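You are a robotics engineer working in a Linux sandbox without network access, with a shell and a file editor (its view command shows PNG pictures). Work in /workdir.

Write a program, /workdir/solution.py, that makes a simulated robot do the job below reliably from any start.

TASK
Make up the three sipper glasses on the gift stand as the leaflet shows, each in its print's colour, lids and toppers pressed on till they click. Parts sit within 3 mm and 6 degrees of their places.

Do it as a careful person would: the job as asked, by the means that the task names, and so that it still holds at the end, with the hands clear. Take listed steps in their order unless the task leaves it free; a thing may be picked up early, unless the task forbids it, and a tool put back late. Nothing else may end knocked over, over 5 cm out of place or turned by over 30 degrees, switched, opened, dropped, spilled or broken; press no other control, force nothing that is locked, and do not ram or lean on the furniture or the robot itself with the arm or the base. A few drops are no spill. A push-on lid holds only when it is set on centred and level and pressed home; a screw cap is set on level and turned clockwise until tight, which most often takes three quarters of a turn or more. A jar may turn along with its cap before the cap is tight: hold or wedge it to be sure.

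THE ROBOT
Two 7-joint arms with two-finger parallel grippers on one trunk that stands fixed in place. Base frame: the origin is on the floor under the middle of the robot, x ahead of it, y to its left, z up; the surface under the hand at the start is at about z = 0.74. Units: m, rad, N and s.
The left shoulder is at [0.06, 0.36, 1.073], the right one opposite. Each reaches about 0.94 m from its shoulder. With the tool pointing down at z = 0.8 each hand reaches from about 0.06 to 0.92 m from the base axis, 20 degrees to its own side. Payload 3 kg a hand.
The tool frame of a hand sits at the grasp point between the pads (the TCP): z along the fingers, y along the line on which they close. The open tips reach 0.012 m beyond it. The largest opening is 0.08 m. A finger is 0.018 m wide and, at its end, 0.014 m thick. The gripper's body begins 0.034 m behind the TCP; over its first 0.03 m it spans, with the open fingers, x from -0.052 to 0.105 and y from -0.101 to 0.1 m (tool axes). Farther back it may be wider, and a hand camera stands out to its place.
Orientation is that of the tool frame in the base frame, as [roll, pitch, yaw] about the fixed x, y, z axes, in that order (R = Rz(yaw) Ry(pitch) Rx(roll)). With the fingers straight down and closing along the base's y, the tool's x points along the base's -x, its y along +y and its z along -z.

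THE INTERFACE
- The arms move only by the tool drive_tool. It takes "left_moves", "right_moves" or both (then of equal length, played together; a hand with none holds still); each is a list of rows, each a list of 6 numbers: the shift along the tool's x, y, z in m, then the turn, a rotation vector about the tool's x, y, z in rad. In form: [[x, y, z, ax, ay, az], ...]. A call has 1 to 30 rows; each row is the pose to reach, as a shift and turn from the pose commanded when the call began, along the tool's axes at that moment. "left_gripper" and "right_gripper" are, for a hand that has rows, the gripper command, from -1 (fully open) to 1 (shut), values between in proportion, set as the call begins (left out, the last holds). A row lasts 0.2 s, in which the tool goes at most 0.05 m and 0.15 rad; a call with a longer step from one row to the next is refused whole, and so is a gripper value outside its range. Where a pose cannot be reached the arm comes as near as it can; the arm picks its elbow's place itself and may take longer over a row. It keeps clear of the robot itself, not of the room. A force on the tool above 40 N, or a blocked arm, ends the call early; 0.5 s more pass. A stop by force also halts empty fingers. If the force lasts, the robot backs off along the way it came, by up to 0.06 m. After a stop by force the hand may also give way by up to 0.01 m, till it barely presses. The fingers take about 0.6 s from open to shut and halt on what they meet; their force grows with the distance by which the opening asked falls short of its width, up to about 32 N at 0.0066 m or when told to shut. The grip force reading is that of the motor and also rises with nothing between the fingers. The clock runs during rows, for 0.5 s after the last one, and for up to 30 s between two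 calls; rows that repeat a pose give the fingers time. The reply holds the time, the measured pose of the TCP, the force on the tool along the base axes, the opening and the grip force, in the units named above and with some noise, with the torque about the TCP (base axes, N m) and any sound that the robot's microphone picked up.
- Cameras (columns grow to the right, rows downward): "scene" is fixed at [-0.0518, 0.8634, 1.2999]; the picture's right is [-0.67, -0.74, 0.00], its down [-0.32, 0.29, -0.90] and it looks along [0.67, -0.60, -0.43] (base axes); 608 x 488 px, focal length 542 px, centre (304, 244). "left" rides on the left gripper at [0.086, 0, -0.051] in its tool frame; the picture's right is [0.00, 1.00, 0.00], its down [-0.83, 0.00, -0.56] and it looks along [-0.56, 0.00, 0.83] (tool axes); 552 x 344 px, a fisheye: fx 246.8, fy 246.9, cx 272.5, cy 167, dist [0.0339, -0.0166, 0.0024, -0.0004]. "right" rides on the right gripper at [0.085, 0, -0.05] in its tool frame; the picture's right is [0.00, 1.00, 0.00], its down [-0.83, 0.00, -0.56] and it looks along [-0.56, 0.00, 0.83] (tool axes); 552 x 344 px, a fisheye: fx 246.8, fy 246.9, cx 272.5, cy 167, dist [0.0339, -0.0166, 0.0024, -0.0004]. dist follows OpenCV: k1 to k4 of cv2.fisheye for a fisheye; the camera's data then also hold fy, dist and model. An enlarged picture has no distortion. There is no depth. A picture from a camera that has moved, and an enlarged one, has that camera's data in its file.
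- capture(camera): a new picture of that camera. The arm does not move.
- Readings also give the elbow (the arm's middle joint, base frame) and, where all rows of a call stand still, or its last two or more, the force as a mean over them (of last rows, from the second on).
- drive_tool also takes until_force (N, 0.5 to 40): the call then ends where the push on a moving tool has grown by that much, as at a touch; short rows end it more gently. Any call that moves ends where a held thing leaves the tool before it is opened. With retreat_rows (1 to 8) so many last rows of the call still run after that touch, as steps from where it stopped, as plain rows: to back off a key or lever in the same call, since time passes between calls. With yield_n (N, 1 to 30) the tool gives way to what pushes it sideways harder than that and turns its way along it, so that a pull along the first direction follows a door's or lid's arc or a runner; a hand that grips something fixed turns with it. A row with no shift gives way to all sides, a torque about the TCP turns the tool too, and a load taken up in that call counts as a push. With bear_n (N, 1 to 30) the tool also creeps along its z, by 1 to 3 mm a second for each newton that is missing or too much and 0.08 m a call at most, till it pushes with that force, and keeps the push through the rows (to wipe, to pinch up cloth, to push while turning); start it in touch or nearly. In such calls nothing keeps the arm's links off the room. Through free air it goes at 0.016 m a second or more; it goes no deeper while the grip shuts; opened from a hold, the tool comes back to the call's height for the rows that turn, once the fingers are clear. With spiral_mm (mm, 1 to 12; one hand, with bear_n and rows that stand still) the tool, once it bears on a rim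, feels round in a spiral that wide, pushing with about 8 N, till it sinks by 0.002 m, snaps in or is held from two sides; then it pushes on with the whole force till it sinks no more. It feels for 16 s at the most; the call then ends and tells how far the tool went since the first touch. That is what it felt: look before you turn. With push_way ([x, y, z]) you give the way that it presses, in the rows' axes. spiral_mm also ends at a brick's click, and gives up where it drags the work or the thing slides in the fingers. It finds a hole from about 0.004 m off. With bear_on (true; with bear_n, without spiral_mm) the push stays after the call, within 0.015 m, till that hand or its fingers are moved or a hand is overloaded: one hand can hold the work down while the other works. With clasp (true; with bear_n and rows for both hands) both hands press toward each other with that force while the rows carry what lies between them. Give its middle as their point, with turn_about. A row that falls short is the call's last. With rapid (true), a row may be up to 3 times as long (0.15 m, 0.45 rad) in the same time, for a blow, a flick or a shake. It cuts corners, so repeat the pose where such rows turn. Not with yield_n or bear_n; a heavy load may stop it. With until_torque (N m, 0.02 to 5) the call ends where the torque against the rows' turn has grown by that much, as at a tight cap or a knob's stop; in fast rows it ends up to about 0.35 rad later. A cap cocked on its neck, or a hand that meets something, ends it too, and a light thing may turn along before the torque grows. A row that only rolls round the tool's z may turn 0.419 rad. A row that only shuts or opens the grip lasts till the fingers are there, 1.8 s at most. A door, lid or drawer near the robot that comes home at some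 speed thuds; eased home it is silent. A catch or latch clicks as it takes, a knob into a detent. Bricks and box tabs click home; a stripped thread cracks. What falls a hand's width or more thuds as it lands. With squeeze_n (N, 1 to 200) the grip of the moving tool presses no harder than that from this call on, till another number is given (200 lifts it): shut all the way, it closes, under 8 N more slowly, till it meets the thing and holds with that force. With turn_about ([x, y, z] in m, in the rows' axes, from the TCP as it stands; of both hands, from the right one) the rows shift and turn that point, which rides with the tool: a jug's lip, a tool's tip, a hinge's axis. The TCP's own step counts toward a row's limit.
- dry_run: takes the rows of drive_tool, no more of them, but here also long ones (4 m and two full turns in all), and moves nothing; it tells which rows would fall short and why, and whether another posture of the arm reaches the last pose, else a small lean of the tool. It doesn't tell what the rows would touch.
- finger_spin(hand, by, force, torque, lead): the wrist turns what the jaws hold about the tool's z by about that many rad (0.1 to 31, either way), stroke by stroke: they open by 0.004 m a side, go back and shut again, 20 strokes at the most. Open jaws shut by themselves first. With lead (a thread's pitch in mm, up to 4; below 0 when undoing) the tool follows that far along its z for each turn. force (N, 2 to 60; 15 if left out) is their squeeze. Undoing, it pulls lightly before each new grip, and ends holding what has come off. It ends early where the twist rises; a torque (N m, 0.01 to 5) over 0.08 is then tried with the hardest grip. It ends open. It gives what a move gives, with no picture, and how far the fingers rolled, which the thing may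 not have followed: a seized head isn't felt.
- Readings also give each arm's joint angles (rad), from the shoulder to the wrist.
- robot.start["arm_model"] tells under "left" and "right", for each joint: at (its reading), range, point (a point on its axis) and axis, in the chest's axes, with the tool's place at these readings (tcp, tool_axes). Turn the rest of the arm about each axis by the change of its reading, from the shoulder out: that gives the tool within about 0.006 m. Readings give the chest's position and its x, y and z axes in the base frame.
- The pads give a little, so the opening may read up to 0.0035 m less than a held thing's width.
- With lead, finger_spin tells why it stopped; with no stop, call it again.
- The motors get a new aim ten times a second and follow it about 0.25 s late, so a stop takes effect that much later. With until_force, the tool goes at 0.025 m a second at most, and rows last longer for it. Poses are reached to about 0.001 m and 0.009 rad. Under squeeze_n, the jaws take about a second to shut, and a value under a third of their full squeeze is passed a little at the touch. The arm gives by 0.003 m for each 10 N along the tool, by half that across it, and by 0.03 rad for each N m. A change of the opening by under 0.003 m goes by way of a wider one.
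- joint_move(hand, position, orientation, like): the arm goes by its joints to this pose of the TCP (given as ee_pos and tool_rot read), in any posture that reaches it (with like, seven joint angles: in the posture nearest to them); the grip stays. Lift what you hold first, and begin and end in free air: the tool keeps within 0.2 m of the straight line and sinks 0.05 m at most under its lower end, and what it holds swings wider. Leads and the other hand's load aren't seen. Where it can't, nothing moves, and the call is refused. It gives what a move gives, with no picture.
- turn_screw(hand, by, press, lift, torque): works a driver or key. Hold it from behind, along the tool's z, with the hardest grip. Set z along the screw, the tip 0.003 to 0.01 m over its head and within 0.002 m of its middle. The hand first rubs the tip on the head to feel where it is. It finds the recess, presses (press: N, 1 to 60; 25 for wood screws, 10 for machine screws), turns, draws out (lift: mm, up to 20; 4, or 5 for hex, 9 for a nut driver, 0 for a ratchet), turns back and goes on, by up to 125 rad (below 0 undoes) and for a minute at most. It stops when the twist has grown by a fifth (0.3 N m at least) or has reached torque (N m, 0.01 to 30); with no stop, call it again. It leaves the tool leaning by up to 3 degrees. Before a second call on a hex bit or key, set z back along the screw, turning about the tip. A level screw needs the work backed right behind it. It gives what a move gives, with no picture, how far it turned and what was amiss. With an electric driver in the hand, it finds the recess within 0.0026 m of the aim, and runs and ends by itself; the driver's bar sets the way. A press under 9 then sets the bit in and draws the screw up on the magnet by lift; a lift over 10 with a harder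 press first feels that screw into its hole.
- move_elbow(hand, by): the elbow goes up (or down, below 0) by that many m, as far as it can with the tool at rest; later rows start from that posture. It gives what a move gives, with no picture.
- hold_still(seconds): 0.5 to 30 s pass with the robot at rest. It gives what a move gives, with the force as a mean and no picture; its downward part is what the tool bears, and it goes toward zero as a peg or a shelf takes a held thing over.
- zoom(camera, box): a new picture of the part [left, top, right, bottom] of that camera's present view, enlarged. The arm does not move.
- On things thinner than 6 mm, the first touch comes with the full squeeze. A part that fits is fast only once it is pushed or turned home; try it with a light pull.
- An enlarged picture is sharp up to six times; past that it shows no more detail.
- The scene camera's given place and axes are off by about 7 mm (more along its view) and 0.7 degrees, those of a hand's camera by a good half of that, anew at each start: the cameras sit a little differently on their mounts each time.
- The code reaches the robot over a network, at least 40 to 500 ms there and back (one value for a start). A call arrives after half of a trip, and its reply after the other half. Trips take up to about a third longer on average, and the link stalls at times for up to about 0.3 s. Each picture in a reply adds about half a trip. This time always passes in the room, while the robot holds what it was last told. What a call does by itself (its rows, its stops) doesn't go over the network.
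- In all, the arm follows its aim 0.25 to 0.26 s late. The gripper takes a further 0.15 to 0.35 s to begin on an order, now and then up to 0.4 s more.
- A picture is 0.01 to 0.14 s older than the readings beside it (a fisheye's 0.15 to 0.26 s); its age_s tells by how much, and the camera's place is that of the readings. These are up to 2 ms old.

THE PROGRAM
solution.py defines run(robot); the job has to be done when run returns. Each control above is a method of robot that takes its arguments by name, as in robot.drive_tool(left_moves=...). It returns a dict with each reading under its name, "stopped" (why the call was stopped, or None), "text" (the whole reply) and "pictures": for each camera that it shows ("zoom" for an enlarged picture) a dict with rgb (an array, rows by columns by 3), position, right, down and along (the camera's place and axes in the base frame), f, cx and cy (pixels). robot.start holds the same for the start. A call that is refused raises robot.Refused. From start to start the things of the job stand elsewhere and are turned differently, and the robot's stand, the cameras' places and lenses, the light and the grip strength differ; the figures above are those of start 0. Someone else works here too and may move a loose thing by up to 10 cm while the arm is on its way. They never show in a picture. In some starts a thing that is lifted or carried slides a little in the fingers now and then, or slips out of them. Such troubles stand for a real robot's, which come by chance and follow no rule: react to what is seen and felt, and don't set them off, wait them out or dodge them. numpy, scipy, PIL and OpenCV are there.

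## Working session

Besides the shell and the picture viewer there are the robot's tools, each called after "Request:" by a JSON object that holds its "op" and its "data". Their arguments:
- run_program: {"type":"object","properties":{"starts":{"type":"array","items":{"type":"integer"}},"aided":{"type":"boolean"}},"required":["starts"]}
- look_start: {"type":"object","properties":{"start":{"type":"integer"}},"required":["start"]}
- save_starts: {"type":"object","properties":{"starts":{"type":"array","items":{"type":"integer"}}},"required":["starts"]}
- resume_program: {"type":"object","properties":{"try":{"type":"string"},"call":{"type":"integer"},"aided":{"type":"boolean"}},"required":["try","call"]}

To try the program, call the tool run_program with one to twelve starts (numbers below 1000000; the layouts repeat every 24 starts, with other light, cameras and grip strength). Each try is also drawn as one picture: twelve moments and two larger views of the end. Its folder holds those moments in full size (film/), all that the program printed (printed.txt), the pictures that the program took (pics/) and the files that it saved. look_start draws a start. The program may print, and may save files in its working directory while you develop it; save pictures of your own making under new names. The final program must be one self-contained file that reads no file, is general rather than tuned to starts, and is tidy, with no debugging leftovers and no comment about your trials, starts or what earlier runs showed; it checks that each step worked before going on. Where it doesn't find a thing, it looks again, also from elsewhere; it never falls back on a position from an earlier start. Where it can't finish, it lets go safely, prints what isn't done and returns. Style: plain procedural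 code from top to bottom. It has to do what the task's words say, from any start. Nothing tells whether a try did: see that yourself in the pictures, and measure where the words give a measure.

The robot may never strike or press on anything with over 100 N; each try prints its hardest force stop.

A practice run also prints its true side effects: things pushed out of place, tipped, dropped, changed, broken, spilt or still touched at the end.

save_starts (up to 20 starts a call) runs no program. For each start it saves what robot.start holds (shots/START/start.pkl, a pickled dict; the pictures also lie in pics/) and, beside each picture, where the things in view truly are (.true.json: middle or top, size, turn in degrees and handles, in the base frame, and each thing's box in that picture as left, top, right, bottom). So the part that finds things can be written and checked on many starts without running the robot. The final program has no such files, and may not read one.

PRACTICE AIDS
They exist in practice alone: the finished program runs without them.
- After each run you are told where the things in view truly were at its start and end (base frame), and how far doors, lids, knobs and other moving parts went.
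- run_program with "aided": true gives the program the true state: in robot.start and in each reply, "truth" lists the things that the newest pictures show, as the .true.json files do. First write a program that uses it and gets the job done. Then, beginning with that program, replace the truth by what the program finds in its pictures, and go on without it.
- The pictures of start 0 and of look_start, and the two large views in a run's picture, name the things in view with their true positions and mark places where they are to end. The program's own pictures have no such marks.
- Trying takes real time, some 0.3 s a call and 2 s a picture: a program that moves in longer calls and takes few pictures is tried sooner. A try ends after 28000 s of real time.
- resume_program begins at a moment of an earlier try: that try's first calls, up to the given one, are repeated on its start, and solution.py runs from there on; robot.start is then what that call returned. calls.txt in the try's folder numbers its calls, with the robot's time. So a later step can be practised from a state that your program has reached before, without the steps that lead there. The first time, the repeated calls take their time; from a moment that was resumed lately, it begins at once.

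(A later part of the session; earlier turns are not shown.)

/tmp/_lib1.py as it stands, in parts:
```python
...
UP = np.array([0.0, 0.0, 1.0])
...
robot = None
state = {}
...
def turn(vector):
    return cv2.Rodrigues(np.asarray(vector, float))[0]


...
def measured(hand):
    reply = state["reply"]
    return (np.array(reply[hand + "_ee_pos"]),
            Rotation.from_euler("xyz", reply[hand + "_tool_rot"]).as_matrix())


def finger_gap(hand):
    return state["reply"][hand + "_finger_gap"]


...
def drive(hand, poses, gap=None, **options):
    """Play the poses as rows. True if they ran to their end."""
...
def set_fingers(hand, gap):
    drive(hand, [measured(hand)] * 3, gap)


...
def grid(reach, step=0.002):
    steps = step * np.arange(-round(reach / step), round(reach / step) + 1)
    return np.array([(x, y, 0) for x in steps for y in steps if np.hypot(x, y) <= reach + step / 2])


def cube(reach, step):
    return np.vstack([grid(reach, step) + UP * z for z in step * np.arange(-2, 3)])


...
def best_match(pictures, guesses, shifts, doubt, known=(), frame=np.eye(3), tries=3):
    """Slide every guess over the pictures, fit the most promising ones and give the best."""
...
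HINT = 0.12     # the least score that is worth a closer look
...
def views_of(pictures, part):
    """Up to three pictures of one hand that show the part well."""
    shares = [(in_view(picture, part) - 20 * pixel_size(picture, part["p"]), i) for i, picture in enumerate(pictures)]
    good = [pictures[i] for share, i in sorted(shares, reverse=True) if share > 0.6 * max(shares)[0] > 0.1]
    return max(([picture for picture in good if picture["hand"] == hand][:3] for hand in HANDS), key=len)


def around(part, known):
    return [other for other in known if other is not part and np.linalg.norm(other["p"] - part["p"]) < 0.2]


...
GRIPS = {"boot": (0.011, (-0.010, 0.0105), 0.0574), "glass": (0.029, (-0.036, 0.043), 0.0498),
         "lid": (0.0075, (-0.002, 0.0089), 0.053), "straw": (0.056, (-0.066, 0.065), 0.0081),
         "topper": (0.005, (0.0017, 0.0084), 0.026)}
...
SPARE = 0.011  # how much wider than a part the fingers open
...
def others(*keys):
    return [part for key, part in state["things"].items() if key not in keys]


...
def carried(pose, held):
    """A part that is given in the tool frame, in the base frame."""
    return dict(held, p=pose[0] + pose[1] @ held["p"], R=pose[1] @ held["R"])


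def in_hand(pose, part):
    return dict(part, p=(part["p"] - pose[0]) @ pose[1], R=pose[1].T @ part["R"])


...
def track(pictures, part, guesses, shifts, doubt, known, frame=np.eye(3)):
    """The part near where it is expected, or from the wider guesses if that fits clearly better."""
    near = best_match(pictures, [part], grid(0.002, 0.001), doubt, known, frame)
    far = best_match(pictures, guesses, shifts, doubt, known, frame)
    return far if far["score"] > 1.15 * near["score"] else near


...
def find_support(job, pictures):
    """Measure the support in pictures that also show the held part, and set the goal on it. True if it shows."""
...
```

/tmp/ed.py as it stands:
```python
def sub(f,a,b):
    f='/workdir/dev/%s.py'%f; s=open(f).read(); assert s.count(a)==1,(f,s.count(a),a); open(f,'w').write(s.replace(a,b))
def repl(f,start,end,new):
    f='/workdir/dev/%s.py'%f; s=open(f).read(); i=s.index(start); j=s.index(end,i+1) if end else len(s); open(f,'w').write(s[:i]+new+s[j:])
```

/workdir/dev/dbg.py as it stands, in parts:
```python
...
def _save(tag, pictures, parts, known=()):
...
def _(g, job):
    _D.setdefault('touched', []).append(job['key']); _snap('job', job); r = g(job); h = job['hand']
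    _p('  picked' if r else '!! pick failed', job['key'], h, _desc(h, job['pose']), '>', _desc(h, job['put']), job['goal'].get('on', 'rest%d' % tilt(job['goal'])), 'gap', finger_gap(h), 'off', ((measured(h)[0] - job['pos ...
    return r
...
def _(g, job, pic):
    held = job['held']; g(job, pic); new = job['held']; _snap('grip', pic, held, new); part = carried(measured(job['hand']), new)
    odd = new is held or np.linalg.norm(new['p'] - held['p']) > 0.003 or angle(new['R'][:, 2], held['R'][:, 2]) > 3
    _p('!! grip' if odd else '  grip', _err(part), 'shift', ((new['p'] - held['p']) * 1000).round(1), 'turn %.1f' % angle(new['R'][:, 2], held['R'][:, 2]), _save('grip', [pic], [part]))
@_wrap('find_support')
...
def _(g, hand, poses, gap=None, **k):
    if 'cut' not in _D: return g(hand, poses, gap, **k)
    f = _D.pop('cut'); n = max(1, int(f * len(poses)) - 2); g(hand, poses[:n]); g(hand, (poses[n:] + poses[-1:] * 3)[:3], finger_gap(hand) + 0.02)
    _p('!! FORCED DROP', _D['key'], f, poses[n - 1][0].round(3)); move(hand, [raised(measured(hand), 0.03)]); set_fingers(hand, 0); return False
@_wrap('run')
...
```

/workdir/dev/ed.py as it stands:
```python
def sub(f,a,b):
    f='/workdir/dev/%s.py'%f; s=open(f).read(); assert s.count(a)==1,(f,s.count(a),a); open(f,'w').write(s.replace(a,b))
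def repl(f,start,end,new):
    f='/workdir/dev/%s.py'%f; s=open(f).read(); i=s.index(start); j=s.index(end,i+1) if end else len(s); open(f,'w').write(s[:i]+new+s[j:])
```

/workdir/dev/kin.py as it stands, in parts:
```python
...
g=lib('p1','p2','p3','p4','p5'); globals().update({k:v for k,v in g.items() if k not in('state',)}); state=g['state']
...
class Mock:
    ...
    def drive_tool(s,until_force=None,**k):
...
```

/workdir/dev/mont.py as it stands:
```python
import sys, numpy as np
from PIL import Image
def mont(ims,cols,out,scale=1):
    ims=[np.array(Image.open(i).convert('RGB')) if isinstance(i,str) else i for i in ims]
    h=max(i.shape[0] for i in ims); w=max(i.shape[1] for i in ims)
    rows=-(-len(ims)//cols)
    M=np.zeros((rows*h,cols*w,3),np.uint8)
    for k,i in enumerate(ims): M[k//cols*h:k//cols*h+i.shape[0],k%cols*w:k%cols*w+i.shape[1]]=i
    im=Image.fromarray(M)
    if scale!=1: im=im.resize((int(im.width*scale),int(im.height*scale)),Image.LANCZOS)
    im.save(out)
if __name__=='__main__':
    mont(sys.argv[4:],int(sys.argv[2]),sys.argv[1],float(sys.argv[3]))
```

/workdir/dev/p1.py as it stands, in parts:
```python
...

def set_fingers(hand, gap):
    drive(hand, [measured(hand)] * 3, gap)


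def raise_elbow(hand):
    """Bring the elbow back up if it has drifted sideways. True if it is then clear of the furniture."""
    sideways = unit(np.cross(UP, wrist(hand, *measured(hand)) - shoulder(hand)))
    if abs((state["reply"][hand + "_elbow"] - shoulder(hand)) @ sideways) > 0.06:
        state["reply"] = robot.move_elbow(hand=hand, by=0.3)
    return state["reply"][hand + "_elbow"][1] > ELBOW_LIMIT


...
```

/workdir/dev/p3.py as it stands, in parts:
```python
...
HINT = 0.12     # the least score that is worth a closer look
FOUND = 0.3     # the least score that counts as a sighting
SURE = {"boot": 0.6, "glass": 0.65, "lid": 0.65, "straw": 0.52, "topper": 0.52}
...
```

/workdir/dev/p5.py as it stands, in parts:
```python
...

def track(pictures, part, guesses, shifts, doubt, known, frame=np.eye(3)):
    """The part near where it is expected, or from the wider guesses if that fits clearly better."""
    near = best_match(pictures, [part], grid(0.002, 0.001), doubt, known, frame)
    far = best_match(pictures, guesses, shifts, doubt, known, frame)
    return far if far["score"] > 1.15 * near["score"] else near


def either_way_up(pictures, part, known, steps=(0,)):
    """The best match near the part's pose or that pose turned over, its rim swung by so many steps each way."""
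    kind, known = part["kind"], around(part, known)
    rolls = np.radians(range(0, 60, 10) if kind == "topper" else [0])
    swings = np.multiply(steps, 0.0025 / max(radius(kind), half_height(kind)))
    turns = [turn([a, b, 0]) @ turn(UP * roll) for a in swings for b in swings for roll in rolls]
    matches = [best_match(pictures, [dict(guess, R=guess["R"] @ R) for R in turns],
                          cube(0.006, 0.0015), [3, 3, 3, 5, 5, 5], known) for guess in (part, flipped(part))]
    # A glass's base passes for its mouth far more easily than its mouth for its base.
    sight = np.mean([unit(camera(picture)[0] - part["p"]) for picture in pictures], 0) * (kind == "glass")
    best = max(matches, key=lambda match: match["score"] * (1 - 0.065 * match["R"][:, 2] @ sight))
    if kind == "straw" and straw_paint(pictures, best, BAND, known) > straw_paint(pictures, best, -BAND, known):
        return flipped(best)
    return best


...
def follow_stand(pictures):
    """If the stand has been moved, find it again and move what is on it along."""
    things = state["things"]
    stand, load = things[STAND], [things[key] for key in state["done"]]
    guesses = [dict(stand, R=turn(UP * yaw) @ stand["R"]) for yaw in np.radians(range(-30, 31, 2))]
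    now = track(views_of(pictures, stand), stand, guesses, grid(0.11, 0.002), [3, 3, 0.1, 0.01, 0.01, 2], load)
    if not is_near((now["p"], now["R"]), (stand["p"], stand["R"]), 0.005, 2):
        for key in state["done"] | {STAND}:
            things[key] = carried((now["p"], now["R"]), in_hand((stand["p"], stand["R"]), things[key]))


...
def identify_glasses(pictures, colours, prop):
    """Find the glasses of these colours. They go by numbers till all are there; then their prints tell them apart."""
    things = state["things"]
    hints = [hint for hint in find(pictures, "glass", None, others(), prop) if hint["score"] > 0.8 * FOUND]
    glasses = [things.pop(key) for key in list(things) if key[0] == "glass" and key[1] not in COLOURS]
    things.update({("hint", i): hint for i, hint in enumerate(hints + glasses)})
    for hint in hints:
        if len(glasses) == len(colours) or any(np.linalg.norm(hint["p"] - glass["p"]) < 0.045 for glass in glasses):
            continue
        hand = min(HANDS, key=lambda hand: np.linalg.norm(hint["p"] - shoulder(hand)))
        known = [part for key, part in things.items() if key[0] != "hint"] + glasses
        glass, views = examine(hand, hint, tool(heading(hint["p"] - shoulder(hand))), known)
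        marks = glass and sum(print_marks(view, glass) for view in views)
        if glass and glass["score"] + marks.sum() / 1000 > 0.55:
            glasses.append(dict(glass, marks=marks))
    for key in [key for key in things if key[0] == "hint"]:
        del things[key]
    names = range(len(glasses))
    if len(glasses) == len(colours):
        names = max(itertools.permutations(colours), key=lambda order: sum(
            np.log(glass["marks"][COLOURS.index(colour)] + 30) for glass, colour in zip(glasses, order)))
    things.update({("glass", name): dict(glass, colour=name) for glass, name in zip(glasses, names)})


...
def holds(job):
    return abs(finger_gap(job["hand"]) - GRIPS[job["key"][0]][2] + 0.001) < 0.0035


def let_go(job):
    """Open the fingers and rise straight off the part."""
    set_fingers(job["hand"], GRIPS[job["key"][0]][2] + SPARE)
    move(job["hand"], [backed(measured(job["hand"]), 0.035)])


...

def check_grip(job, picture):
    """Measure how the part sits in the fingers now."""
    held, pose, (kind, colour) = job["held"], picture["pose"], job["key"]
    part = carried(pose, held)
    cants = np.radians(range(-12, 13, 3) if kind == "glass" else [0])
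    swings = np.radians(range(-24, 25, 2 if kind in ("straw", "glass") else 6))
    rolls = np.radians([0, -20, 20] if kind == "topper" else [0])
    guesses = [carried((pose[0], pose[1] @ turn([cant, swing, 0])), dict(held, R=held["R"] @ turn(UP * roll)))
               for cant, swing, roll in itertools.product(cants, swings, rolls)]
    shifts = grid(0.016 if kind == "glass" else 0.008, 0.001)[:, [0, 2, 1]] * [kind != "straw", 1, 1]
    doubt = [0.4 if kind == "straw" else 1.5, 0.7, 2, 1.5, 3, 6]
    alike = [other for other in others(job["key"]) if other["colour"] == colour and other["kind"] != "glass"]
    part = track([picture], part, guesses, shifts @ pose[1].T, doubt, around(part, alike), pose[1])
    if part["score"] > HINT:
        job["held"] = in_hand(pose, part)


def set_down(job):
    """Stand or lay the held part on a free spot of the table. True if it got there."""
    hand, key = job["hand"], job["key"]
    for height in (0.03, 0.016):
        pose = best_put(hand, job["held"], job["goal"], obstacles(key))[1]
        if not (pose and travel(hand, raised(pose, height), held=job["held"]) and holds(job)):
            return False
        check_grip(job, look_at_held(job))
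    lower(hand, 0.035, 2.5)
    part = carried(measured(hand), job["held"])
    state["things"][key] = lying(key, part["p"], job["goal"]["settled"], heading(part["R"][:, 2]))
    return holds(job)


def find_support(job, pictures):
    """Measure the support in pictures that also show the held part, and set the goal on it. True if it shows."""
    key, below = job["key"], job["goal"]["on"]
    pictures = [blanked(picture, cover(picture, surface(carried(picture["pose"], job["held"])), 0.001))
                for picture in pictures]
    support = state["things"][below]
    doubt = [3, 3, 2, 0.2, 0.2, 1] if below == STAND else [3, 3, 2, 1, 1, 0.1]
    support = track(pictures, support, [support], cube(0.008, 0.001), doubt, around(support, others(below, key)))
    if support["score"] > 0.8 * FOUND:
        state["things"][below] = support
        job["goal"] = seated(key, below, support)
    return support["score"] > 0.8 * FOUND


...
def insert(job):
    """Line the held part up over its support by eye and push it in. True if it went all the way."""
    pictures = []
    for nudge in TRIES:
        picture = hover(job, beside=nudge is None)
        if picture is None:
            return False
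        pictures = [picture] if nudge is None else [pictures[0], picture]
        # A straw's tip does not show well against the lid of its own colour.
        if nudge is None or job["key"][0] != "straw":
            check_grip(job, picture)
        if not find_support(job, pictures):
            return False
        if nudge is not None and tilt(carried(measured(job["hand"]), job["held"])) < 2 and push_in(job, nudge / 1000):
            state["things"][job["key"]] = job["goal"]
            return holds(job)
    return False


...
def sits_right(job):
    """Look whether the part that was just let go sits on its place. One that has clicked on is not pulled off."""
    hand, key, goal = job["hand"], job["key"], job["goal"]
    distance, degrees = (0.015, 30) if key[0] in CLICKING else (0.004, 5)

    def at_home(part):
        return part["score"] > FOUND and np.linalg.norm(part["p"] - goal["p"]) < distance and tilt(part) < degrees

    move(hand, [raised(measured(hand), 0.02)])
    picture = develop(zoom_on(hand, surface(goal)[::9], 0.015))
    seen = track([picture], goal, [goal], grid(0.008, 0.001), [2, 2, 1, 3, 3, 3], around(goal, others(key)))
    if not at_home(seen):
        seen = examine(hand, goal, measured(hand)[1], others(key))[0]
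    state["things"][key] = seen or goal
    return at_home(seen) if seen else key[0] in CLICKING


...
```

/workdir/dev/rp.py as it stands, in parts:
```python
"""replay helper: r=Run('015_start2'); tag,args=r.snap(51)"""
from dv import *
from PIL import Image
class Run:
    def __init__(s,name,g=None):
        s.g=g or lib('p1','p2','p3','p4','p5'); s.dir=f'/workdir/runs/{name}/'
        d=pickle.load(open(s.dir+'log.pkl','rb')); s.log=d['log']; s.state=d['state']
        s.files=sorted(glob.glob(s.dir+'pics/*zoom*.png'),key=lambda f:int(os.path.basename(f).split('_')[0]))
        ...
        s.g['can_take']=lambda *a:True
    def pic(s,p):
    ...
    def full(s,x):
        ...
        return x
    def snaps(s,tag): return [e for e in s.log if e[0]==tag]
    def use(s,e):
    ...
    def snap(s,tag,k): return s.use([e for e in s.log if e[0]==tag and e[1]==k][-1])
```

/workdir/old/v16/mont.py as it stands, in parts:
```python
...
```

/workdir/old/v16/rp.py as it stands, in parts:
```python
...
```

View /tmp/m.png

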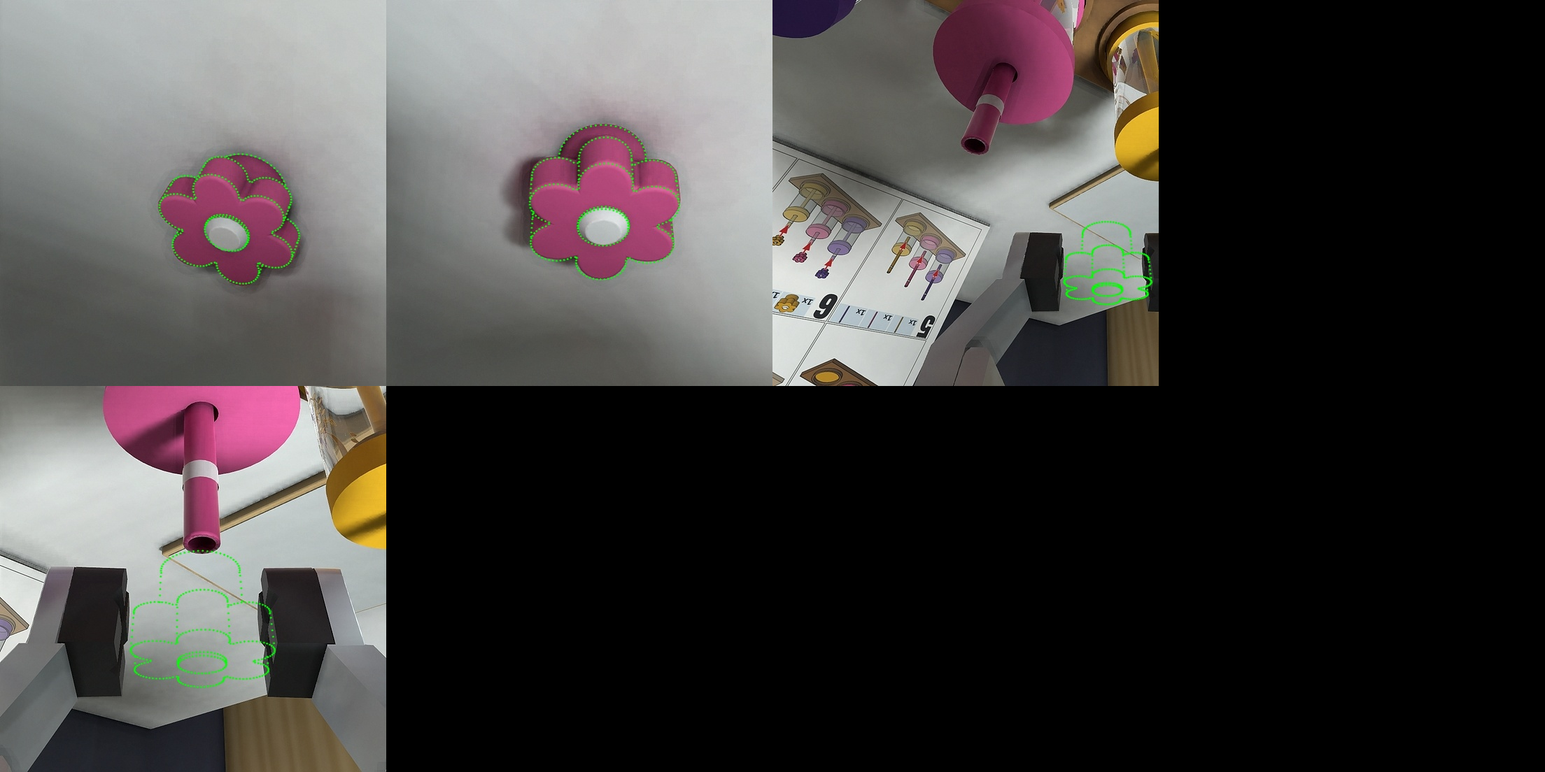

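```bash
cd /workdir; grep -n -B3 -A7 "support None" runs/026_start61/log.txt | cut -c1-200 | head -14; grep -A14 "set down ('straw', 'purple') True tilt 90 \[ -0.2" runs/026_start61/log.txt | cut -c1-170; grep -c "" runs/026_start62/calls.txt; grep -E " 10(79|80|81|82)\.[0-9] s" runs/026_start62/calls.txt | cut -c1-200; python3 dev/mont.py /tmp/m.png 4 0.6 runs/026_start61/d054* runs/026_start61/d055* runs/026_start61/d057* runs/026_start61/d063*
```

```text
106-1754  740   examine right pur straw sc48 tilt0.1 at [ 0.686 -0.277  0.811] moved 2.4 d054
107-1773  753   picked ('straw', 'purple') right -18/0 > -10/0 ('lid', 'purple') gap 0.0073 off [ 0.6  0.4 -1.2] held [ 0.6  0.  54.8]
108-1804  760 !! grip pur straw sc48 tilt0.3 at [0.61  0.198 0.924] shift [0. 0. 0.] turn 0.0 d055
109:1804  760 !! support None shift  d056
110-1804  760 !! put aside ('straw', 'purple') holds True
111-1817  765 !! grip pur straw sc48 tilt0.2 at [ 0.697 -0.228  0.845] shift [0. 0. 0.] turn 0.0 d057
112-1817  765   support - holder sc71 tilt0.5 at [ 0.685 -0.277  0.762] shift [-0.7 -0.1  2.3] d058
113-1826  768   support - holder sc74 tilt0.6 at [ 0.685 -0.277  0.763] shift [-0.2 -0.1  0.3] d059
114-1841  777 !! PUSH ('straw', 'purple') False 0.0 [ 0.2 -0.  -5.2] 
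115-1848  780   support - holder sc71 tilt0.5 at [ 0.685 -0.277  0.763] shift [0.  0.  0.2] d060
116-1871  789 !! PUSH ('straw', 'purple') False 0.0 [ 0.4  0.3 -5.3] 
2482 1022 !  set down ('straw', 'purple') True tilt 90 [ -0.2  -0.4 -14.1]
2492 1030 PICK ('straw', 'purple') 
2507 1040   examine left pur straw sc55 tilt90.2 at [0.47  0.23  0.745] moved 0.5 d080
2522 1053   picked ('straw', 'purple') left 99/40 > -120/-50 ('lid', 'purple') gap 0.007 off [ 1.2 -0.  -0.4] held [35.3  0.  44.9]
2532 1053 !! put aside ('straw', 'purple') holds True
2544 1061   grip pur straw sc58 tilt0.1 at [ 0.649 -0.301  0.873] shift [-1.4 -0.9  0.3] turn 0.4 d081
2544 1061   support - holder sc77 tilt1.9 at [ 0.686 -0.278  0.764] shift [ 0.4 -1.6  1.5] d082
2550 1064   support - holder sc76 tilt1.0 at [ 0.685 -0.276  0.766] shift [-0.8  1.4  1.6] d083
2563 1072   PUSH ('straw', 'purple') True 0.0 [ 1.4  0.  -1.6] 
2636 1109 !! stock [ 0.394  1.084 -0.574  0.582] missing [] s-:73 spu:58 spi:64 sye:50 tpu:55 tpi:56 tye:45/61
2655 1134 PICK ('straw', 'purple') 
2670 1144   examine right pur straw sc66 tilt0.0 at [ 0.686 -0.277  0.812] moved 0.7 d084
2681 1155   picked ('straw', 'purple') right -19/0 > -41/0 ('lid', 'purple') gap 0.0077 off [ 0.1 -0.4  0.1] held [ 0.   0.  56.1]
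2693 1161   grip pur straw sc51 tilt0.2 at [0.598 0.188 0.925] shift [ 1.3  0.5 -1.7] turn 0.3 d085
2693 1161   support pur lid sc78 tilt0.7 at [0.633 0.155 0.84 ] shift [-0.9 -0.1 -2.5] d086
1007
797 1081.3 s drive_tool
798 1082.3 s drive_tool
```

View /tmp/m.png

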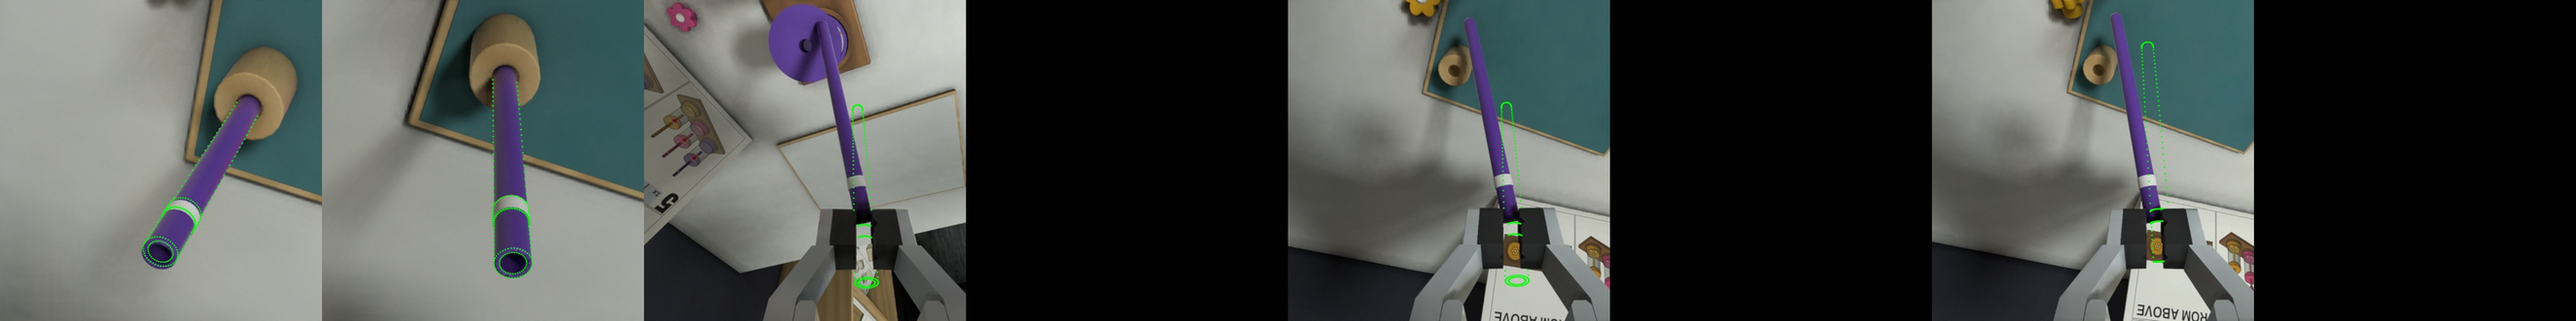

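```bash
cd /workdir; cat > /tmp/t6.py <<'E'
from rp import *
import time
r=Run('026_start61'); g=r.g
for k in (55,57,63,68,75):
    pic,held,new=r.snap('grip',k)
    if k==55: held0=held
    held=held0
    pose=pic['pose']; turn=g['turn']; carried=g['carried']
    for xs in (0,1):
        t=time.time()
        guesses=[carried((pose[0],pose[1]@turn(np.radians([a,b,0]))),held) for a in range(-16,17,2) for b in range(-40,41,2)]
        sh=np.array([(x,0,z) for x in np.arange(-8,9,2)*xs for z in range(-20,21)])/1000
        sh=np.unique(sh,axis=0)@pose[1].T
        known=[o for o in g['others'](('straw','purple')) if o['colour']=='purple' and o['kind']!='glass']
        part=g['best_match']([pic],guesses,sh,[.4 if not xs else 1.5,.7,2,1.5,3,6],g['around'](carried(pose,held),known),pose[1])
        h=g['in_hand'](pose,part); top=h['p']+0.0654*h['R'][:,2]; tip=h['p']-0.066*h['R'][:,2]
        print(k,xs,round(part['score'],2),'top',(top*1000).round(1),'tip',(tip*1000).round(1),h['R'][:,2].round(3),round(time.time()-t,1))
E
./py /tmp/t6.py; for s in 63 64 65 66 68 69 70 71; do echo "== $s"; W=130 ./an 026 $s 40 | grep -v " mount \| END \|! set down\|elbow"; done
```

```text
55 0 0.37 top [-7.7  1.5 14.6] tip [ 57.2 -24.1 126. ] [-0.493  0.195 -0.848] 0.9
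55 1 0.38 top [-12.2   3.8   4. ] tip [ 54.7 -22.  114.1] [-0.509  0.196 -0.838] 1.1
57 0 0.33 top [-6.6  2.2 -0.1] tip [ 64.8 -24.7 106.9] [-0.544  0.205 -0.814] 0.9
57 1 0.38 top [-14.5   2.9   5.7] tip [ 65.  -24.6 106.7] [-0.605  0.209 -0.768] 1.2
63 0 0.28 top [-8.2  1.7  1.8] tip [ 79.3 -23.   96.7] [-0.666  0.188 -0.722] 0.9
63 1 0.23 top [-0.1 -0.8  2.9] tip [-80.8   4.6 106.4] [ 0.614 -0.041 -0.788] 1.1
68 0 0.39 top [-3.5  1.6  9.6] tip [ 67.4 -19.9 118.2] [-0.539  0.163 -0.826] 0.9
68 1 0.47 top [ 0.4  0.7 12.9] tip [ 66.8 -20.4 124.3] [-0.505  0.16  -0.848] 1.1
75 0 0.39 top [-9.3  1.9 12. ] tip [ 58.2 -16.9 123.1] [-0.514  0.143 -0.846] 0.7
75 1 0.58 top [-2.   1.  11.9] tip [ 59.7 -17.4 126.5] [-0.469  0.14  -0.872] 0.9
== 63
233 !! support - stand sc62 tilt0.1 at [0.662 0.07 0.753] shift [-5. 0.4 1.1] d006
675 !! PUSH lid yellow False 0.0 [0.7 0.4 5.2] 
687 !! PUSH lid yellow False 0.0 [-0.9 -0. 5.6] 
694 !! PUSH lid yellow False 1.0 [-0.4 1.5 7.3] 
744 !! grip pur straw sc43 tilt1.8 at [0.662 0.108 0.946] shift [-1. 0.9 3.2] turn 1.8 d059
751 !! PUSH straw purple False 0.0 [ 0.7 0.4 92.6] 
758 !! PUSH straw purple False 0.0 [-1. 0.7 92.2] 
764 !! PUSH straw purple False 1.0 [ 1.8 0.4 91.5] 
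771 !! PUSH straw purple False -1.0 [-1.1 0.4 92. ] 
775 !! grip pur straw sc54 tilt2.2 at [0.655 0.111 0.944] shift [ 2. -0.2 -2.5] turn 2.4 d065
== 64
77 !! no view
243 !! PUSH boot purple False 0.0 [0.4 0.3 5.7] 
624 !! PUSH lid yellow False 0.0 [0.9 0.7 5.4] 
== 65
295 !! PUSH boot pink False 0.0 [0.2 0.7 3.6] 
472 !! PUSH glass purple False 0.0 [-0.5 -0.1 13.6] 
800 !! pick failed straw purple right -108/-39 > 0/-40 lid purple gap 0.0191 off [-0. -0.6 64.3] held 
841 !! stock [ 0.446 1.136 -0.57 0.582] missing [] s-:54 spu:70 spi:61 sye:66 tpu:55 tpi:55 tye:52
909 !! grip pur straw sc58 tilt0.6 at [0.813 0.163 0.945] shift [-3.6 0. 0.5] turn 0.5 d063
== 66
155 !! no view
207 !! examine left None d001
269 !! examine left None d004
289 !! examine right None d005
306 !! examine right None d006
320 !! examine right None d007
337 !! examine right None d008
350 !! examine right None d009
350 !! stock [ 0.398 1.088 -0.51 0.682] missing [glass purple glass pink glass yellow] s-:65 lpu:68 lpi:71 lye:63/18 bpu:48 bpi:44
725 !! PUSH glass pink False 0.0 [-0.2 -0.6 13.5] 
966 !! PUSH lid yellow False 0.0 [-0.5 -0.3 5.7] 
== 68
229 !! drive: stopped in row 9 left hand: the held thing left the tool; the commanded pose is now the measured one 
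232 !! move failed left [0.584 0.16 0.798] [0.584 0.219 0.799] gap 0.0 
232 !! put aside boot purple holds False
266 !! stock [ 0.442 1.132 -0.554 0.63 ] missing [] gye:83 gpi:82 gpu:52 s-:72 lpu:69 lpi:76 lye:68 bpu:56/11 bpi:55 bye:63 spu:67
417 !! PUSH boot yellow False 0.0 [1.3 0.6 6.8] 
424 !! PUSH boot yellow False 0.0 [0.2 0.6 4.6] 
432 !! PUSH boot yellow False 1.0 [ 1.3 -0.7 7.6] 
631 !! PUSH lid purple False 0.0 [ 0.3 -0.4 2.3] 
633 !! grip pur lid sc74 tilt6.8 at [0.581 0.21 0.856] shift [ 0.5 0.2 -0.1] turn 6.9 d048
743 !! PUSH lid yellow False 0.0 [ 1. -1.9 5.9] 
== 69
164 !! no view
243 !! examine left None d003
917 !! grip pur straw sc50 tilt2.5 at [0.671 0.304 0.924] shift [-0.2 -0.9 6.2] turn 2.5 d051
1118 !! PUSH topper purple False 0.0 [ 1.2 -0.5 10.7] 
== 70
483 !! PUSH glass pink False 0.0 [-0.3 0.7 14. ] 
493 !! PUSH glass pink False 0.0 [ 1.3 0.9 14.9] 
503 !! PUSH glass pink False 1.0 [ 1.3 -0.1 14.3] 
642 !! examine left None d045
642 !! no job lid pink
686 !! stock [ 0.398 1.088 -0.51 0.682] missing [] s-:65 lpi:68 lye:69 spu:57 spi:55 sye:49 tpu:56 tpi:54 tye:57
805 !! PUSH lid yellow False 0.0 [1.5 0.1 5.1] 
858 !! grip pur straw sc51 tilt0.4 at [0.535 0.268 0.919] shift [ 0.4 -0.5 5.4] turn 0.4 d059
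1150 !! grip yel topper sc39 tilt0.5 at [0.716 0.204 0.908] shift [-5.4 0.1 1.2] turn 0.6 d081
== 71
236 !! examine left None d003
273 !! examine left None d004
293 !! examine right None d005
306 !! examine right None d006
320 !! examine right None d007
335 !! examine right None d008
356 !! examine left - glass sc45 tilt91.8 at [0.475 0.361 0.765] moved 34.9 d009
356 !! stock [ 0.346 1.036 -0.554 0.634] missing [glass purple glass pink glass yellow] s-:65 lpu:69 lpi:64 lye:67 bpu:49 bpi:51 b
857 !! PUSH lid purple False 0.0 [ 0.3 -1.2 5.2] 
964 !! grip yel lid sc75 tilt0.1 at [0.569 0.036 0.85 ] shift [0. 0.2 5.4] turn 0.1 d056
1206 !! grip pur topper sc44 tilt0.5 at [0.621 0.216 0.905] shift [3.8 0.4 1.1] turn 0.3 d071
```

```bash
cd /workdir; for s in 66 71; do grep -E "examine (left|right) (None|- glass)|marks|stock" runs/026_start$s/log.txt | grep -v "None  d00[5-9]" | cut -c1-110; done; grep -B1 -A4 "None  d003" runs/026_start69/log.txt | cut -c1-110; python3 dev/mont.py /tmp/m.png 2 0.62 runs/026_start66/d001* runs/026_start66/d004* runs/026_start71/d003* runs/026_start71/d009*
```

```text
 609  207 !! examine left None  d001
 634  217   examine left - glass sc81 tilt0.1 at [0.584 0.568 0.792] moved 0.5 d002
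 634  217    marks [  2.   7. 374.]
 634  217    marks [  5.  17. 257.]
 661  229   examine left - glass sc86 tilt0.1 at [0.727 0.115 0.783] moved 0.5 d003
 661  229    marks [118.   9.  32.]
 661  229    marks [237.   9.  17.]
 824  269 !! examine left None  d004
 985  350 !! stock [ 0.398  1.088 -0.51   0.682] missing [('glass', 'purple'), ('glass', 'pink'), ('glass', 'y
1168  449   examine left - glass sc84 tilt0.1 at [0.727 0.115 0.783] moved 0.4 d010
1168  449    marks [120.   9.  30.]
1168  449    marks [229.  10.  14.]
1184  460   examine left - glass sc78 tilt0.1 at [0.507 0.635 0.783] moved 1.3 d011
1184  460    marks [  3. 242. 119.]
1184  460    marks [  4. 229.  89.]
1184  460 stock [ 0.394  1.084 -0.502  0.682] missing [] s-:70 lpu:67 lpi:71 lye:59/18 bpu:50 bpi:47/14 bye:49
 625  219   examine left - glass sc88 tilt0.1 at [0.723 0.277 0.784] moved 0.4 d001
 625  219    marks [  2. 114.   8.]
 625  219    marks [  1. 208.  12.]
 647  226   examine left - glass sc83 tilt0.1 at [0.676 0.439 0.792] moved 0.3 d002
 647  226    marks [108.  26.  53.]
 647  226    marks [171.   7.  12.]
 678  236 !! examine left None  d003
 829  273 !! examine left None  d004
 981  356 !! examine left - glass sc45 tilt91.8 at [0.475 0.361 0.765] moved 34.9 d009
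 981  356    marks [0. 0. 0.]
 981  356    marks [0. 0. 1.]
 981  356 !! stock [ 0.346  1.036 -0.554  0.634] missing [('glass', 'purple'), ('glass', 'pink'), ('glass', 'y
1147  452   examine left - glass sc84 tilt0.1 at [0.746 0.162 0.784] moved 1.1 d010
1147  452    marks [ 9. 23. 99.]
1147  452    marks [  0.   2. 104.]
1147  452 stock [ 0.346  1.036 -0.542  0.634] missing [] s-:64 lpu:72 lpi:64 lye:64 bpu:57 bpi:49 bye:48/13 sp
 637  228    marks [ 16.   5. 249.]
 669  243 !! examine left None  d003
 699  258   examine left - glass sc63 tilt90.6 at [0.403 0.409 0.764] moved 2.1 d004
 699  258    marks [322.   3.   1.]
 699  258    marks [ 12. 131.  62.]
 699  258 stock [ 0.398  1.088 -0.51   0.682] missing [] s-:72 lpu:72 lpi:75 lye:69/28 bpu:62 bpi:59 bye:56 sp
```

View /tmp/m.png

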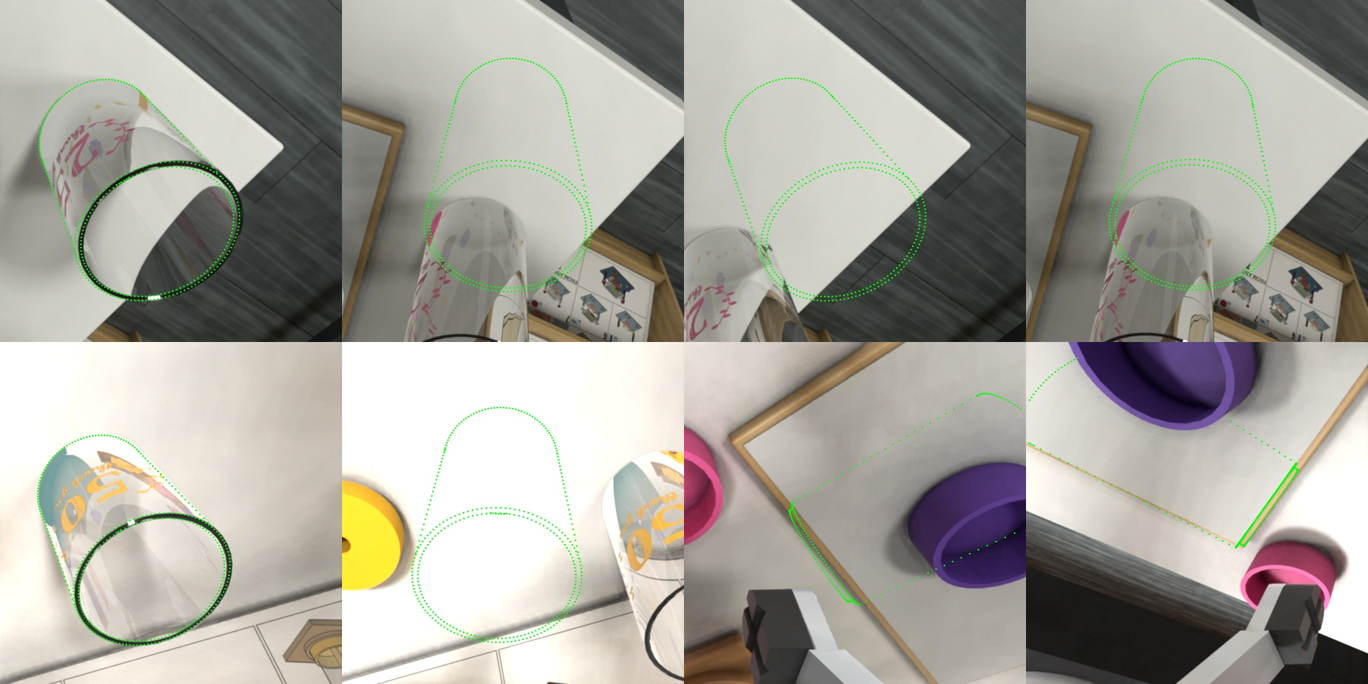

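```bash
cd /workdir; grep -m1 picked runs/026_start64/log.txt | cut -c1-120; t=$(grep -m1 picked runs/026_start64/log.txt | awk '{print $2}'); awk -v t=$t '$2>t-7 && $2<t+3' runs/026_start64/calls.txt
cat > solution.py <<'E'
def run(robot):
    still = [[0.0] * 6] * 3
    def go(tag, **k):
        r = robot.drive_tool(left_moves=still, **k)
        print(tag, r["clock"], r["left_finger_gap"], r["left_gripper_force"], r["left_ft_force"], r["stopped"])
    s = robot.start
    print("start", s["clock"], s["left_finger_gap"], s["left_gripper_force"], s["left_ee_pos"])
    for n in (6, 7.9):
        go("gentle", left_gripper=1.0, squeeze_n=n)
        go("wait")
        go("firm", left_gripper=1.0, squeeze_n=200)
        go("wait")
        go("open", left_gripper=-0.71)
    go("plain", left_gripper=1.0)
    go("wait")
E
```

```text
 622  232   picked ('boot', 'purple') left -12/0 > -16/0 ('stand', None) gap 0.0549 off [-1.1  0.4  0.7] held [-1.2  0. 
119 226.3 s drive_tool
120 227.4 s drive_tool
121 230.8 s drive_tool
122 232.9 s drive_tool
```

Request:
{"op": "resume_program", "data": {"try": "026_start64", "call": 121}}

```text
start 64: the program ran to its end; ended at 249 s after 12 calls; force stops 0; side effects: gs purple boot is still touched; picture: runs/027_start64/film.png
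truly, at the start (base frame, m): gift stand middle [0.58, 0.212, 0.749], turned -180.0 degrees; purple glass boot middle [0.754, 0.318, 0.751], turned -1.0 degrees; sipper glass middle [0.701, 0.53, 0.792], turned 35.0 degrees; purple straw middle [0.7, -0.169, 0.815], turned -2.0 degrees; pink glass boot middle [0.716, 0.422, 0.76], turned 53.0 degrees; sipper glass middle [0.665, 0.63, 0.783], turned -129.0 degrees; pink straw middle [0.521, -0.164, 0.815], turned -2.0 degrees; yellow glass boot middle [0.435, 0.422, 0.756], turned -33.0 degrees; sipper glass middle [0.539, 0.403, 0.792], turned -106.0 degrees; yellow straw middle [0.61, -0.166, 0.815], turned -2.0 degrees; purple sipper lid middle [0.48, 0.088, 0.749], turned -51.0 degrees; purple straw topper middle [0.808, -0.255, 0.749], turned 151.0 degrees; pink sipper lid middle [0.445, -0.275, 0.749], turned -118.0 degrees; pink straw topper middle [0.793, -0.094, 0.749], turned 94.0 degrees; yellow sipper lid middle [0.698, -0.326, 0.749], turned 123.0 degrees; yellow straw topper middle [0.669, 0.085, 0.749], turned 111.0 degrees
truly, at the end (base frame, m): gift stand middle [0.58, 0.212, 0.749], turned -180.0 degrees; purple glass boot middle [0.754, 0.318, 0.751], turned -1.0 degrees; sipper glass middle [0.701, 0.53, 0.792], turned 35.0 degrees; purple straw middle [0.7, -0.169, 0.815], turned -2.0 degrees; pink glass boot middle [0.716, 0.422, 0.76], turned 53.0 degrees; sipper glass middle [0.665, 0.63, 0.783], turned -129.0 degrees; pink straw middle [0.521, -0.164, 0.815], turned -2.0 degrees; yellow glass boot middle [0.435, 0.422, 0.756], turned -33.0 degrees; sipper glass middle [0.539, 0.403, 0.792], turned -106.0 degrees; yellow straw middle [0.61, -0.166, 0.815], turned -2.0 degrees; purple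 sipper lid middle [0.48, 0.088, 0.749], turned -51.0 degrees; purple straw topper middle [0.808, -0.255, 0.749], turned 151.0 degrees; pink sipper lid middle [0.445, -0.275, 0.749], turned -118.0 degrees; pink straw topper middle [0.793, -0.094, 0.749], turned 94.0 degrees; yellow sipper lid middle [0.698, -0.326, 0.749], turned 123.0 degrees; yellow straw topper middle [0.669, 0.085, 0.749], turned 111.0 degrees
start 230.8 0.0684 0.0 [0.7524, 0.3185, 0.761]
gentle 233.7 0.0556 7.5 [0.7, 0.1, 0.3] None
wait 234.9 0.0556 8.1 [0.0, -0.2, -0.1] None
firm 236.1 0.0549 36.8 [1.1, 0.0, 0.0] None
wait 237.3 0.0549 36.6 [0.4, -0.4, 0.0] None
open 238.8 0.0688 0.0 [-0.9, 0.2, -0.4] None
gentle 241.2 0.0552 9.1 [0.2, 0.1, 0.3] None
wait 242.3 0.0552 8.7 [-0.2, 0.3, 0.1] None
firm 243.5 0.0548 36.4 [-0.2, 0.2, 0.0] None
wait 244.7 0.0548 36.3 [0.0, 0.0, -0.6] None
open 246.2 0.0686 0.1 [0.8, -0.3, -0.5] None
plain 247.8 0.0549 37.3 [0.2, 0.1, -0.9] None
wait 248.9 0.0549 37.8 [0.9, 0.1, -1.3] None
```

```bash
cd /workdir; cat > /tmp/e5.py <<'E'
from ed import *
sub('p1','''def raise_elbow(hand):''','''def shut_fingers(hand):
    """Meet the part gently, then grip it with the whole force."""
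    for force in (7, 200):
        drive(hand, [measured(hand)] * 3, 0, squeeze_n=force)


def raise_elbow(hand):''')
sub('p1','''def set_fingers(hand, gap):
    drive(hand, [measured(hand)] * 3, gap)


''','')
sub('p5','''    set_fingers(job["hand"], GRIPS[job["key"][0]][2] + SPARE)''','''    drive(job["hand"], [measured(job["hand"])] * 3, GRIPS[job["key"][0]][2] + SPARE)''')
sub('p5','        set_fingers(hand, 0)','        shut_fingers(hand)')
sub('p5','''    return abs(finger_gap(job["hand"]) - GRIPS[job["key"][0]][2] + 0.001) < 0.0035''',
'''    return (abs(finger_gap(job["hand"]) - GRIPS[job["key"][0]][2] + 0.001) < 0.0035
            and state["reply"][job["hand"] + "_gripper_force"] > 10)''')
repl('p5','def track(','def either_way_up','''def track(pictures, part, searches, doubt, known, frame=np.eye(3)):
    """The part near where it is expected, unless a wider search (guesses and shifts) fits clearly better."""
    best = best_match(pictures, [part], grid(0.002, 0.001), doubt, known, frame)
    for guesses, shifts in searches:
        match = best_match(pictures, guesses, shifts, doubt, known, frame)
        if match["score"] > max(1.15 * best["score"], LIKELY):
            best = match
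    return best


''')
sub('p3','''FOUND = 0.3     # the least score that counts as a sighting''','''LIKELY = 0.24   # the least score that counts where there is other reason to expect the thing
FOUND = 0.3     # the least score that counts as a sighting''')
sub('p5','''    now = track(views_of(pictures, stand), stand, guesses, grid(0.11, 0.002), [3, 3, 0.1, 0.01, 0.01, 2], load)''',
'''    now = track(views_of(pictures, stand), stand, [(guesses, grid(0.11, 0.002))], [3, 3, 0.1, 0.01, 0.01, 2], load)''')
sub('p5','''    support = track(pictures, support, [support], cube(0.008, 0.001), doubt, around(support, others(below, key)))
    if support["score"] > 0.8 * FOUND:''','''    support = track(pictures, support, [([support], cube(0.008, 0.001))], doubt, around(support, others(below, key)))
    if support["score"] > LIKELY:''')
sub('p5','''    return support["score"] > 0.8 * FOUND''','''    return support["score"] > LIKELY''')
sub('p5','''if hint["score"] > 0.8 * FOUND]''','''if hint["score"] > LIKELY]''')
sub('p5','''track([picture], goal, [goal], grid(0.008, 0.001), [2''','''track([picture], goal, [([goal], grid(0.008, 0.001))], [2''')
repl('p5','def check_grip(','def set_down','''def slides(held, pose, cant, swing, across, along):
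    """A search for a held part that has turned (degrees) about the tool's x and y and slid (mm) along its x and z."""
    step = 2 if held["kind"] in ("straw", "glass") else 6
    rolls = np.radians([0, -20, 20] if held["kind"] == "topper" else [0])
    guesses = [carried((pose[0], pose[1] @ turn(np.radians([a, b, 0]))), dict(held, R=held["R"] @ turn(UP * roll)))
               for a in range(-cant, cant + 1, step) for b in range(-swing, swing + 1, step) for roll in rolls]
    shifts = [(x, 0, z) for x in range(-across, across + 1) for z in range(-along, along + 1)]
    return guesses, np.divide(shifts, 1000) @ pose[1].T


def check_grip(job, picture):
    """Measure how the part sits in the fingers now. True if it shows there."""
    held, pose, (kind, colour) = job["held"], picture["pose"], job["key"]
    part = carried(pose, held)
    searches = [slides(held, pose, 0, 24, 0 if kind == "straw" else 8, 8), slides(held, pose, 12, 36, 8, 16)]
    doubt = [0.4 if kind == "straw" else 1.5, 0.7, 2, 1.5, 3, 6]
    alike = [other for other in others(job["key"]) if other["colour"] == colour and other["kind"] != "glass"]
    part = track([picture], part, searches, doubt, around(part, alike), pose[1])
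    if part["score"] > HINT:
        job["held"] = in_hand(pose, part)
    return part["score"] > HINT


''')
sub('p5','''        if nudge is None or job["key"][0] != "straw":
            check_grip(job, picture)
        if not find_support(job, pictures):
            return False''','''        skip_grip = nudge is not None and job["key"][0] == "straw"
        if not ((skip_grip or check_grip(job, picture)) and find_support(job, pictures)):
            return False''')
sub('dbg',"held = job['held']; g(job, pic); new","held = job['held']; r = g(job, pic); new")
sub('dbg',"""_save('grip', [pic], [part]))""","""_save('grip', [pic], [part])); return r""")
sub('dbg',"'gap', finger_gap(h), 'off'","'gap', finger_gap(h), 'F', state['reply'][h + '_gripper_force'], 'off'")
E
./py /tmp/e5.py; ./mk; python3 dev/lint.py; grep -n "check_grip\|finger_gap\|set_fingers\|squeeze\|gripper" dev/kin.py | cut -c1-220; grep -n "track\|set_fingers" dev/dbg.py | cut -c1-120
cat > /tmp/t2.py <<'E'
from rp import *
import time,sys
from multiprocessing import Pool
def one(name):
    out=[]
    r=Run(name); g=r.g
    for i,e in enumerate(r.snaps('grip')):
        a,_=pickle.loads(e[2])
        odd=np.linalg.norm(a[1]['p']-a[2]['p'])>0.003 or a[2]['score']<0.38 or (a[1]['p']==a[2]['p']).all()
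        if i%4 and not odd or name=='026_start62' and 79<e[1]<108: continue
        pic,held,new=r.use(e)
        job=dict(held=held,key=(held['kind'],held['colour']))
        t=time.time(); ok=g['check_grip'](job,pic); h=job['held']
        d=np.linalg.norm(h['p']-new['p'])*1000; an=g['angle'](h['R'][:,2],new['R'][:,2])
        out.append((d>0.7 or an>0.7 or not ok, time.time()-t, f"{name[2:]} d{e[1]} {held['kind']} {ok} old {new['score']:.2f} new {h['score']:.2f} d {d:.1f} an {an:.1f} {(h['p']*1000).round(1)} {h['R'][:,2].round(2)}"))
    return out
names=[os.path.basename(d) for d in sorted(glob.glob('/workdir/runs/02[56]_start*'))]
with Pool(2) as p:
    res=sum(p.map(one,names,1),[])
print(len(res),np.percentile([x[1] for x in res],[50,90,100]).round(1))
for x in res:
    if x[0]: print(x[2])
E
timeout 570 ./py /tmp/t2.py
```

```text
1753 solution.py
unused {'run'}
unused local park {None}
unused local find_stand {'row'}
long [] lines 1753
45:            p,R=s.pose[h]; r.update({h+'_ee_pos':p,h+'_tool_rot':Rotation.from_matrix(R).as_euler('xyz'),h+'_finger_gap':s.gap[h],h+'_elbow':shoulder(h)+[0,0,.3]})
57:        if h+'_gripper' in k:
58:            want=(1-k[h+'_gripper'])*.04
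119:def zoom_(hand,*a): W.pics+=1; return dict(hand=hand,pose=measured(hand),gap=finger_gap(hand))
148:    _p('!! FORCED DROP', _D['key'], f, poses[n - 1][0].round(3)); move(hand, [raised(measured(hand), 0.03)]); set_fi
243 [1.  1.2 1.6]
5_start58 d25 glass True old 0.28 new 0.64 d 17.8 an 20.4 [ 5.3  6.4 41.6] [-0.08 -0.19 -0.98]
5_start58 d27 glass True old 0.30 new 0.84 d 17.4 an 19.0 [ 5.1  6.  41.3] [-0.06 -0.18 -0.98]
5_start58 d29 glass True old 0.29 new 0.81 d 17.5 an 19.6 [ 6.1  6.4 41.1] [-0.09 -0.17 -0.98]
5_start58 d31 glass True old 0.26 new 0.58 d 16.1 an 19.4 [ 5.5  6.1 41.2] [-0.09 -0.19 -0.98]
5_start58 d33 glass True old 0.36 new 0.82 d 5.2 an 5.0 [ 6.6  6.2 41.7] [-0.09 -0.17 -0.98]
5_start58 d37 glass True old 0.38 new 0.84 d 2.1 an 3.6 [ 6.3  5.9 41.7] [-0.09 -0.17 -0.98]
6_start60 d26 glass True old 0.54 new 0.47 d 8.7 an 13.7 [30.5 -0.7  0.3] [-1.    0.01  0.01]
6_start61 d55 straw True old 0.48 new 0.38 d 21.9 an 34.6 [19.9 -9.1 59.8] [-0.53  0.2  -0.82]
6_start61 d57 straw True old 0.48 new 0.35 d 27.0 an 39.7 [ 25.3 -10.8  55.9] [-0.6   0.21 -0.77]
6_start61 d63 straw False old 0.13 new 0.48 d 20.9 an 25.9 [ 0.6  0.  54.8] [ 0. -0. -1.]
6_start61 d68 straw True old 0.17 new 0.47 d 22.8 an 9.8 [33.1 -9.8 68.7] [-0.51  0.16 -0.85]
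6_start61 d75 straw True old 0.15 new 0.58 d 17.2 an 6.3 [30.4 -8.3 67.9] [-0.49  0.14 -0.86]
6_start61 d76 straw True old 0.14 new 0.58 d 17.5 an 6.8 [30.4 -8.2 67.7] [-0.51  0.14 -0.85]
6_start62 d77 topper False old 0.54 new 0.54 d 0.0 an 0.0 [1.3 0.  6.7] [-0.17  0.   -0.98]
6_start62 d79 topper False old 0.54 new 0.54 d 0.0 an 0.0 [1.3 0.  6.7] [-0.17  0.   -0.98]
6_start62 d108 topper False old 0.54 new 0.54 d 0.0 an 0.0 [1.3 0.  6.7] [-0.17  0.   -0.98]
6_start67 d31 glass True old 0.43 new 0.59 d 3.7 an 2.5 [19.1 -0.9 20.5] [-0.86  0.   -0.5 ]
```

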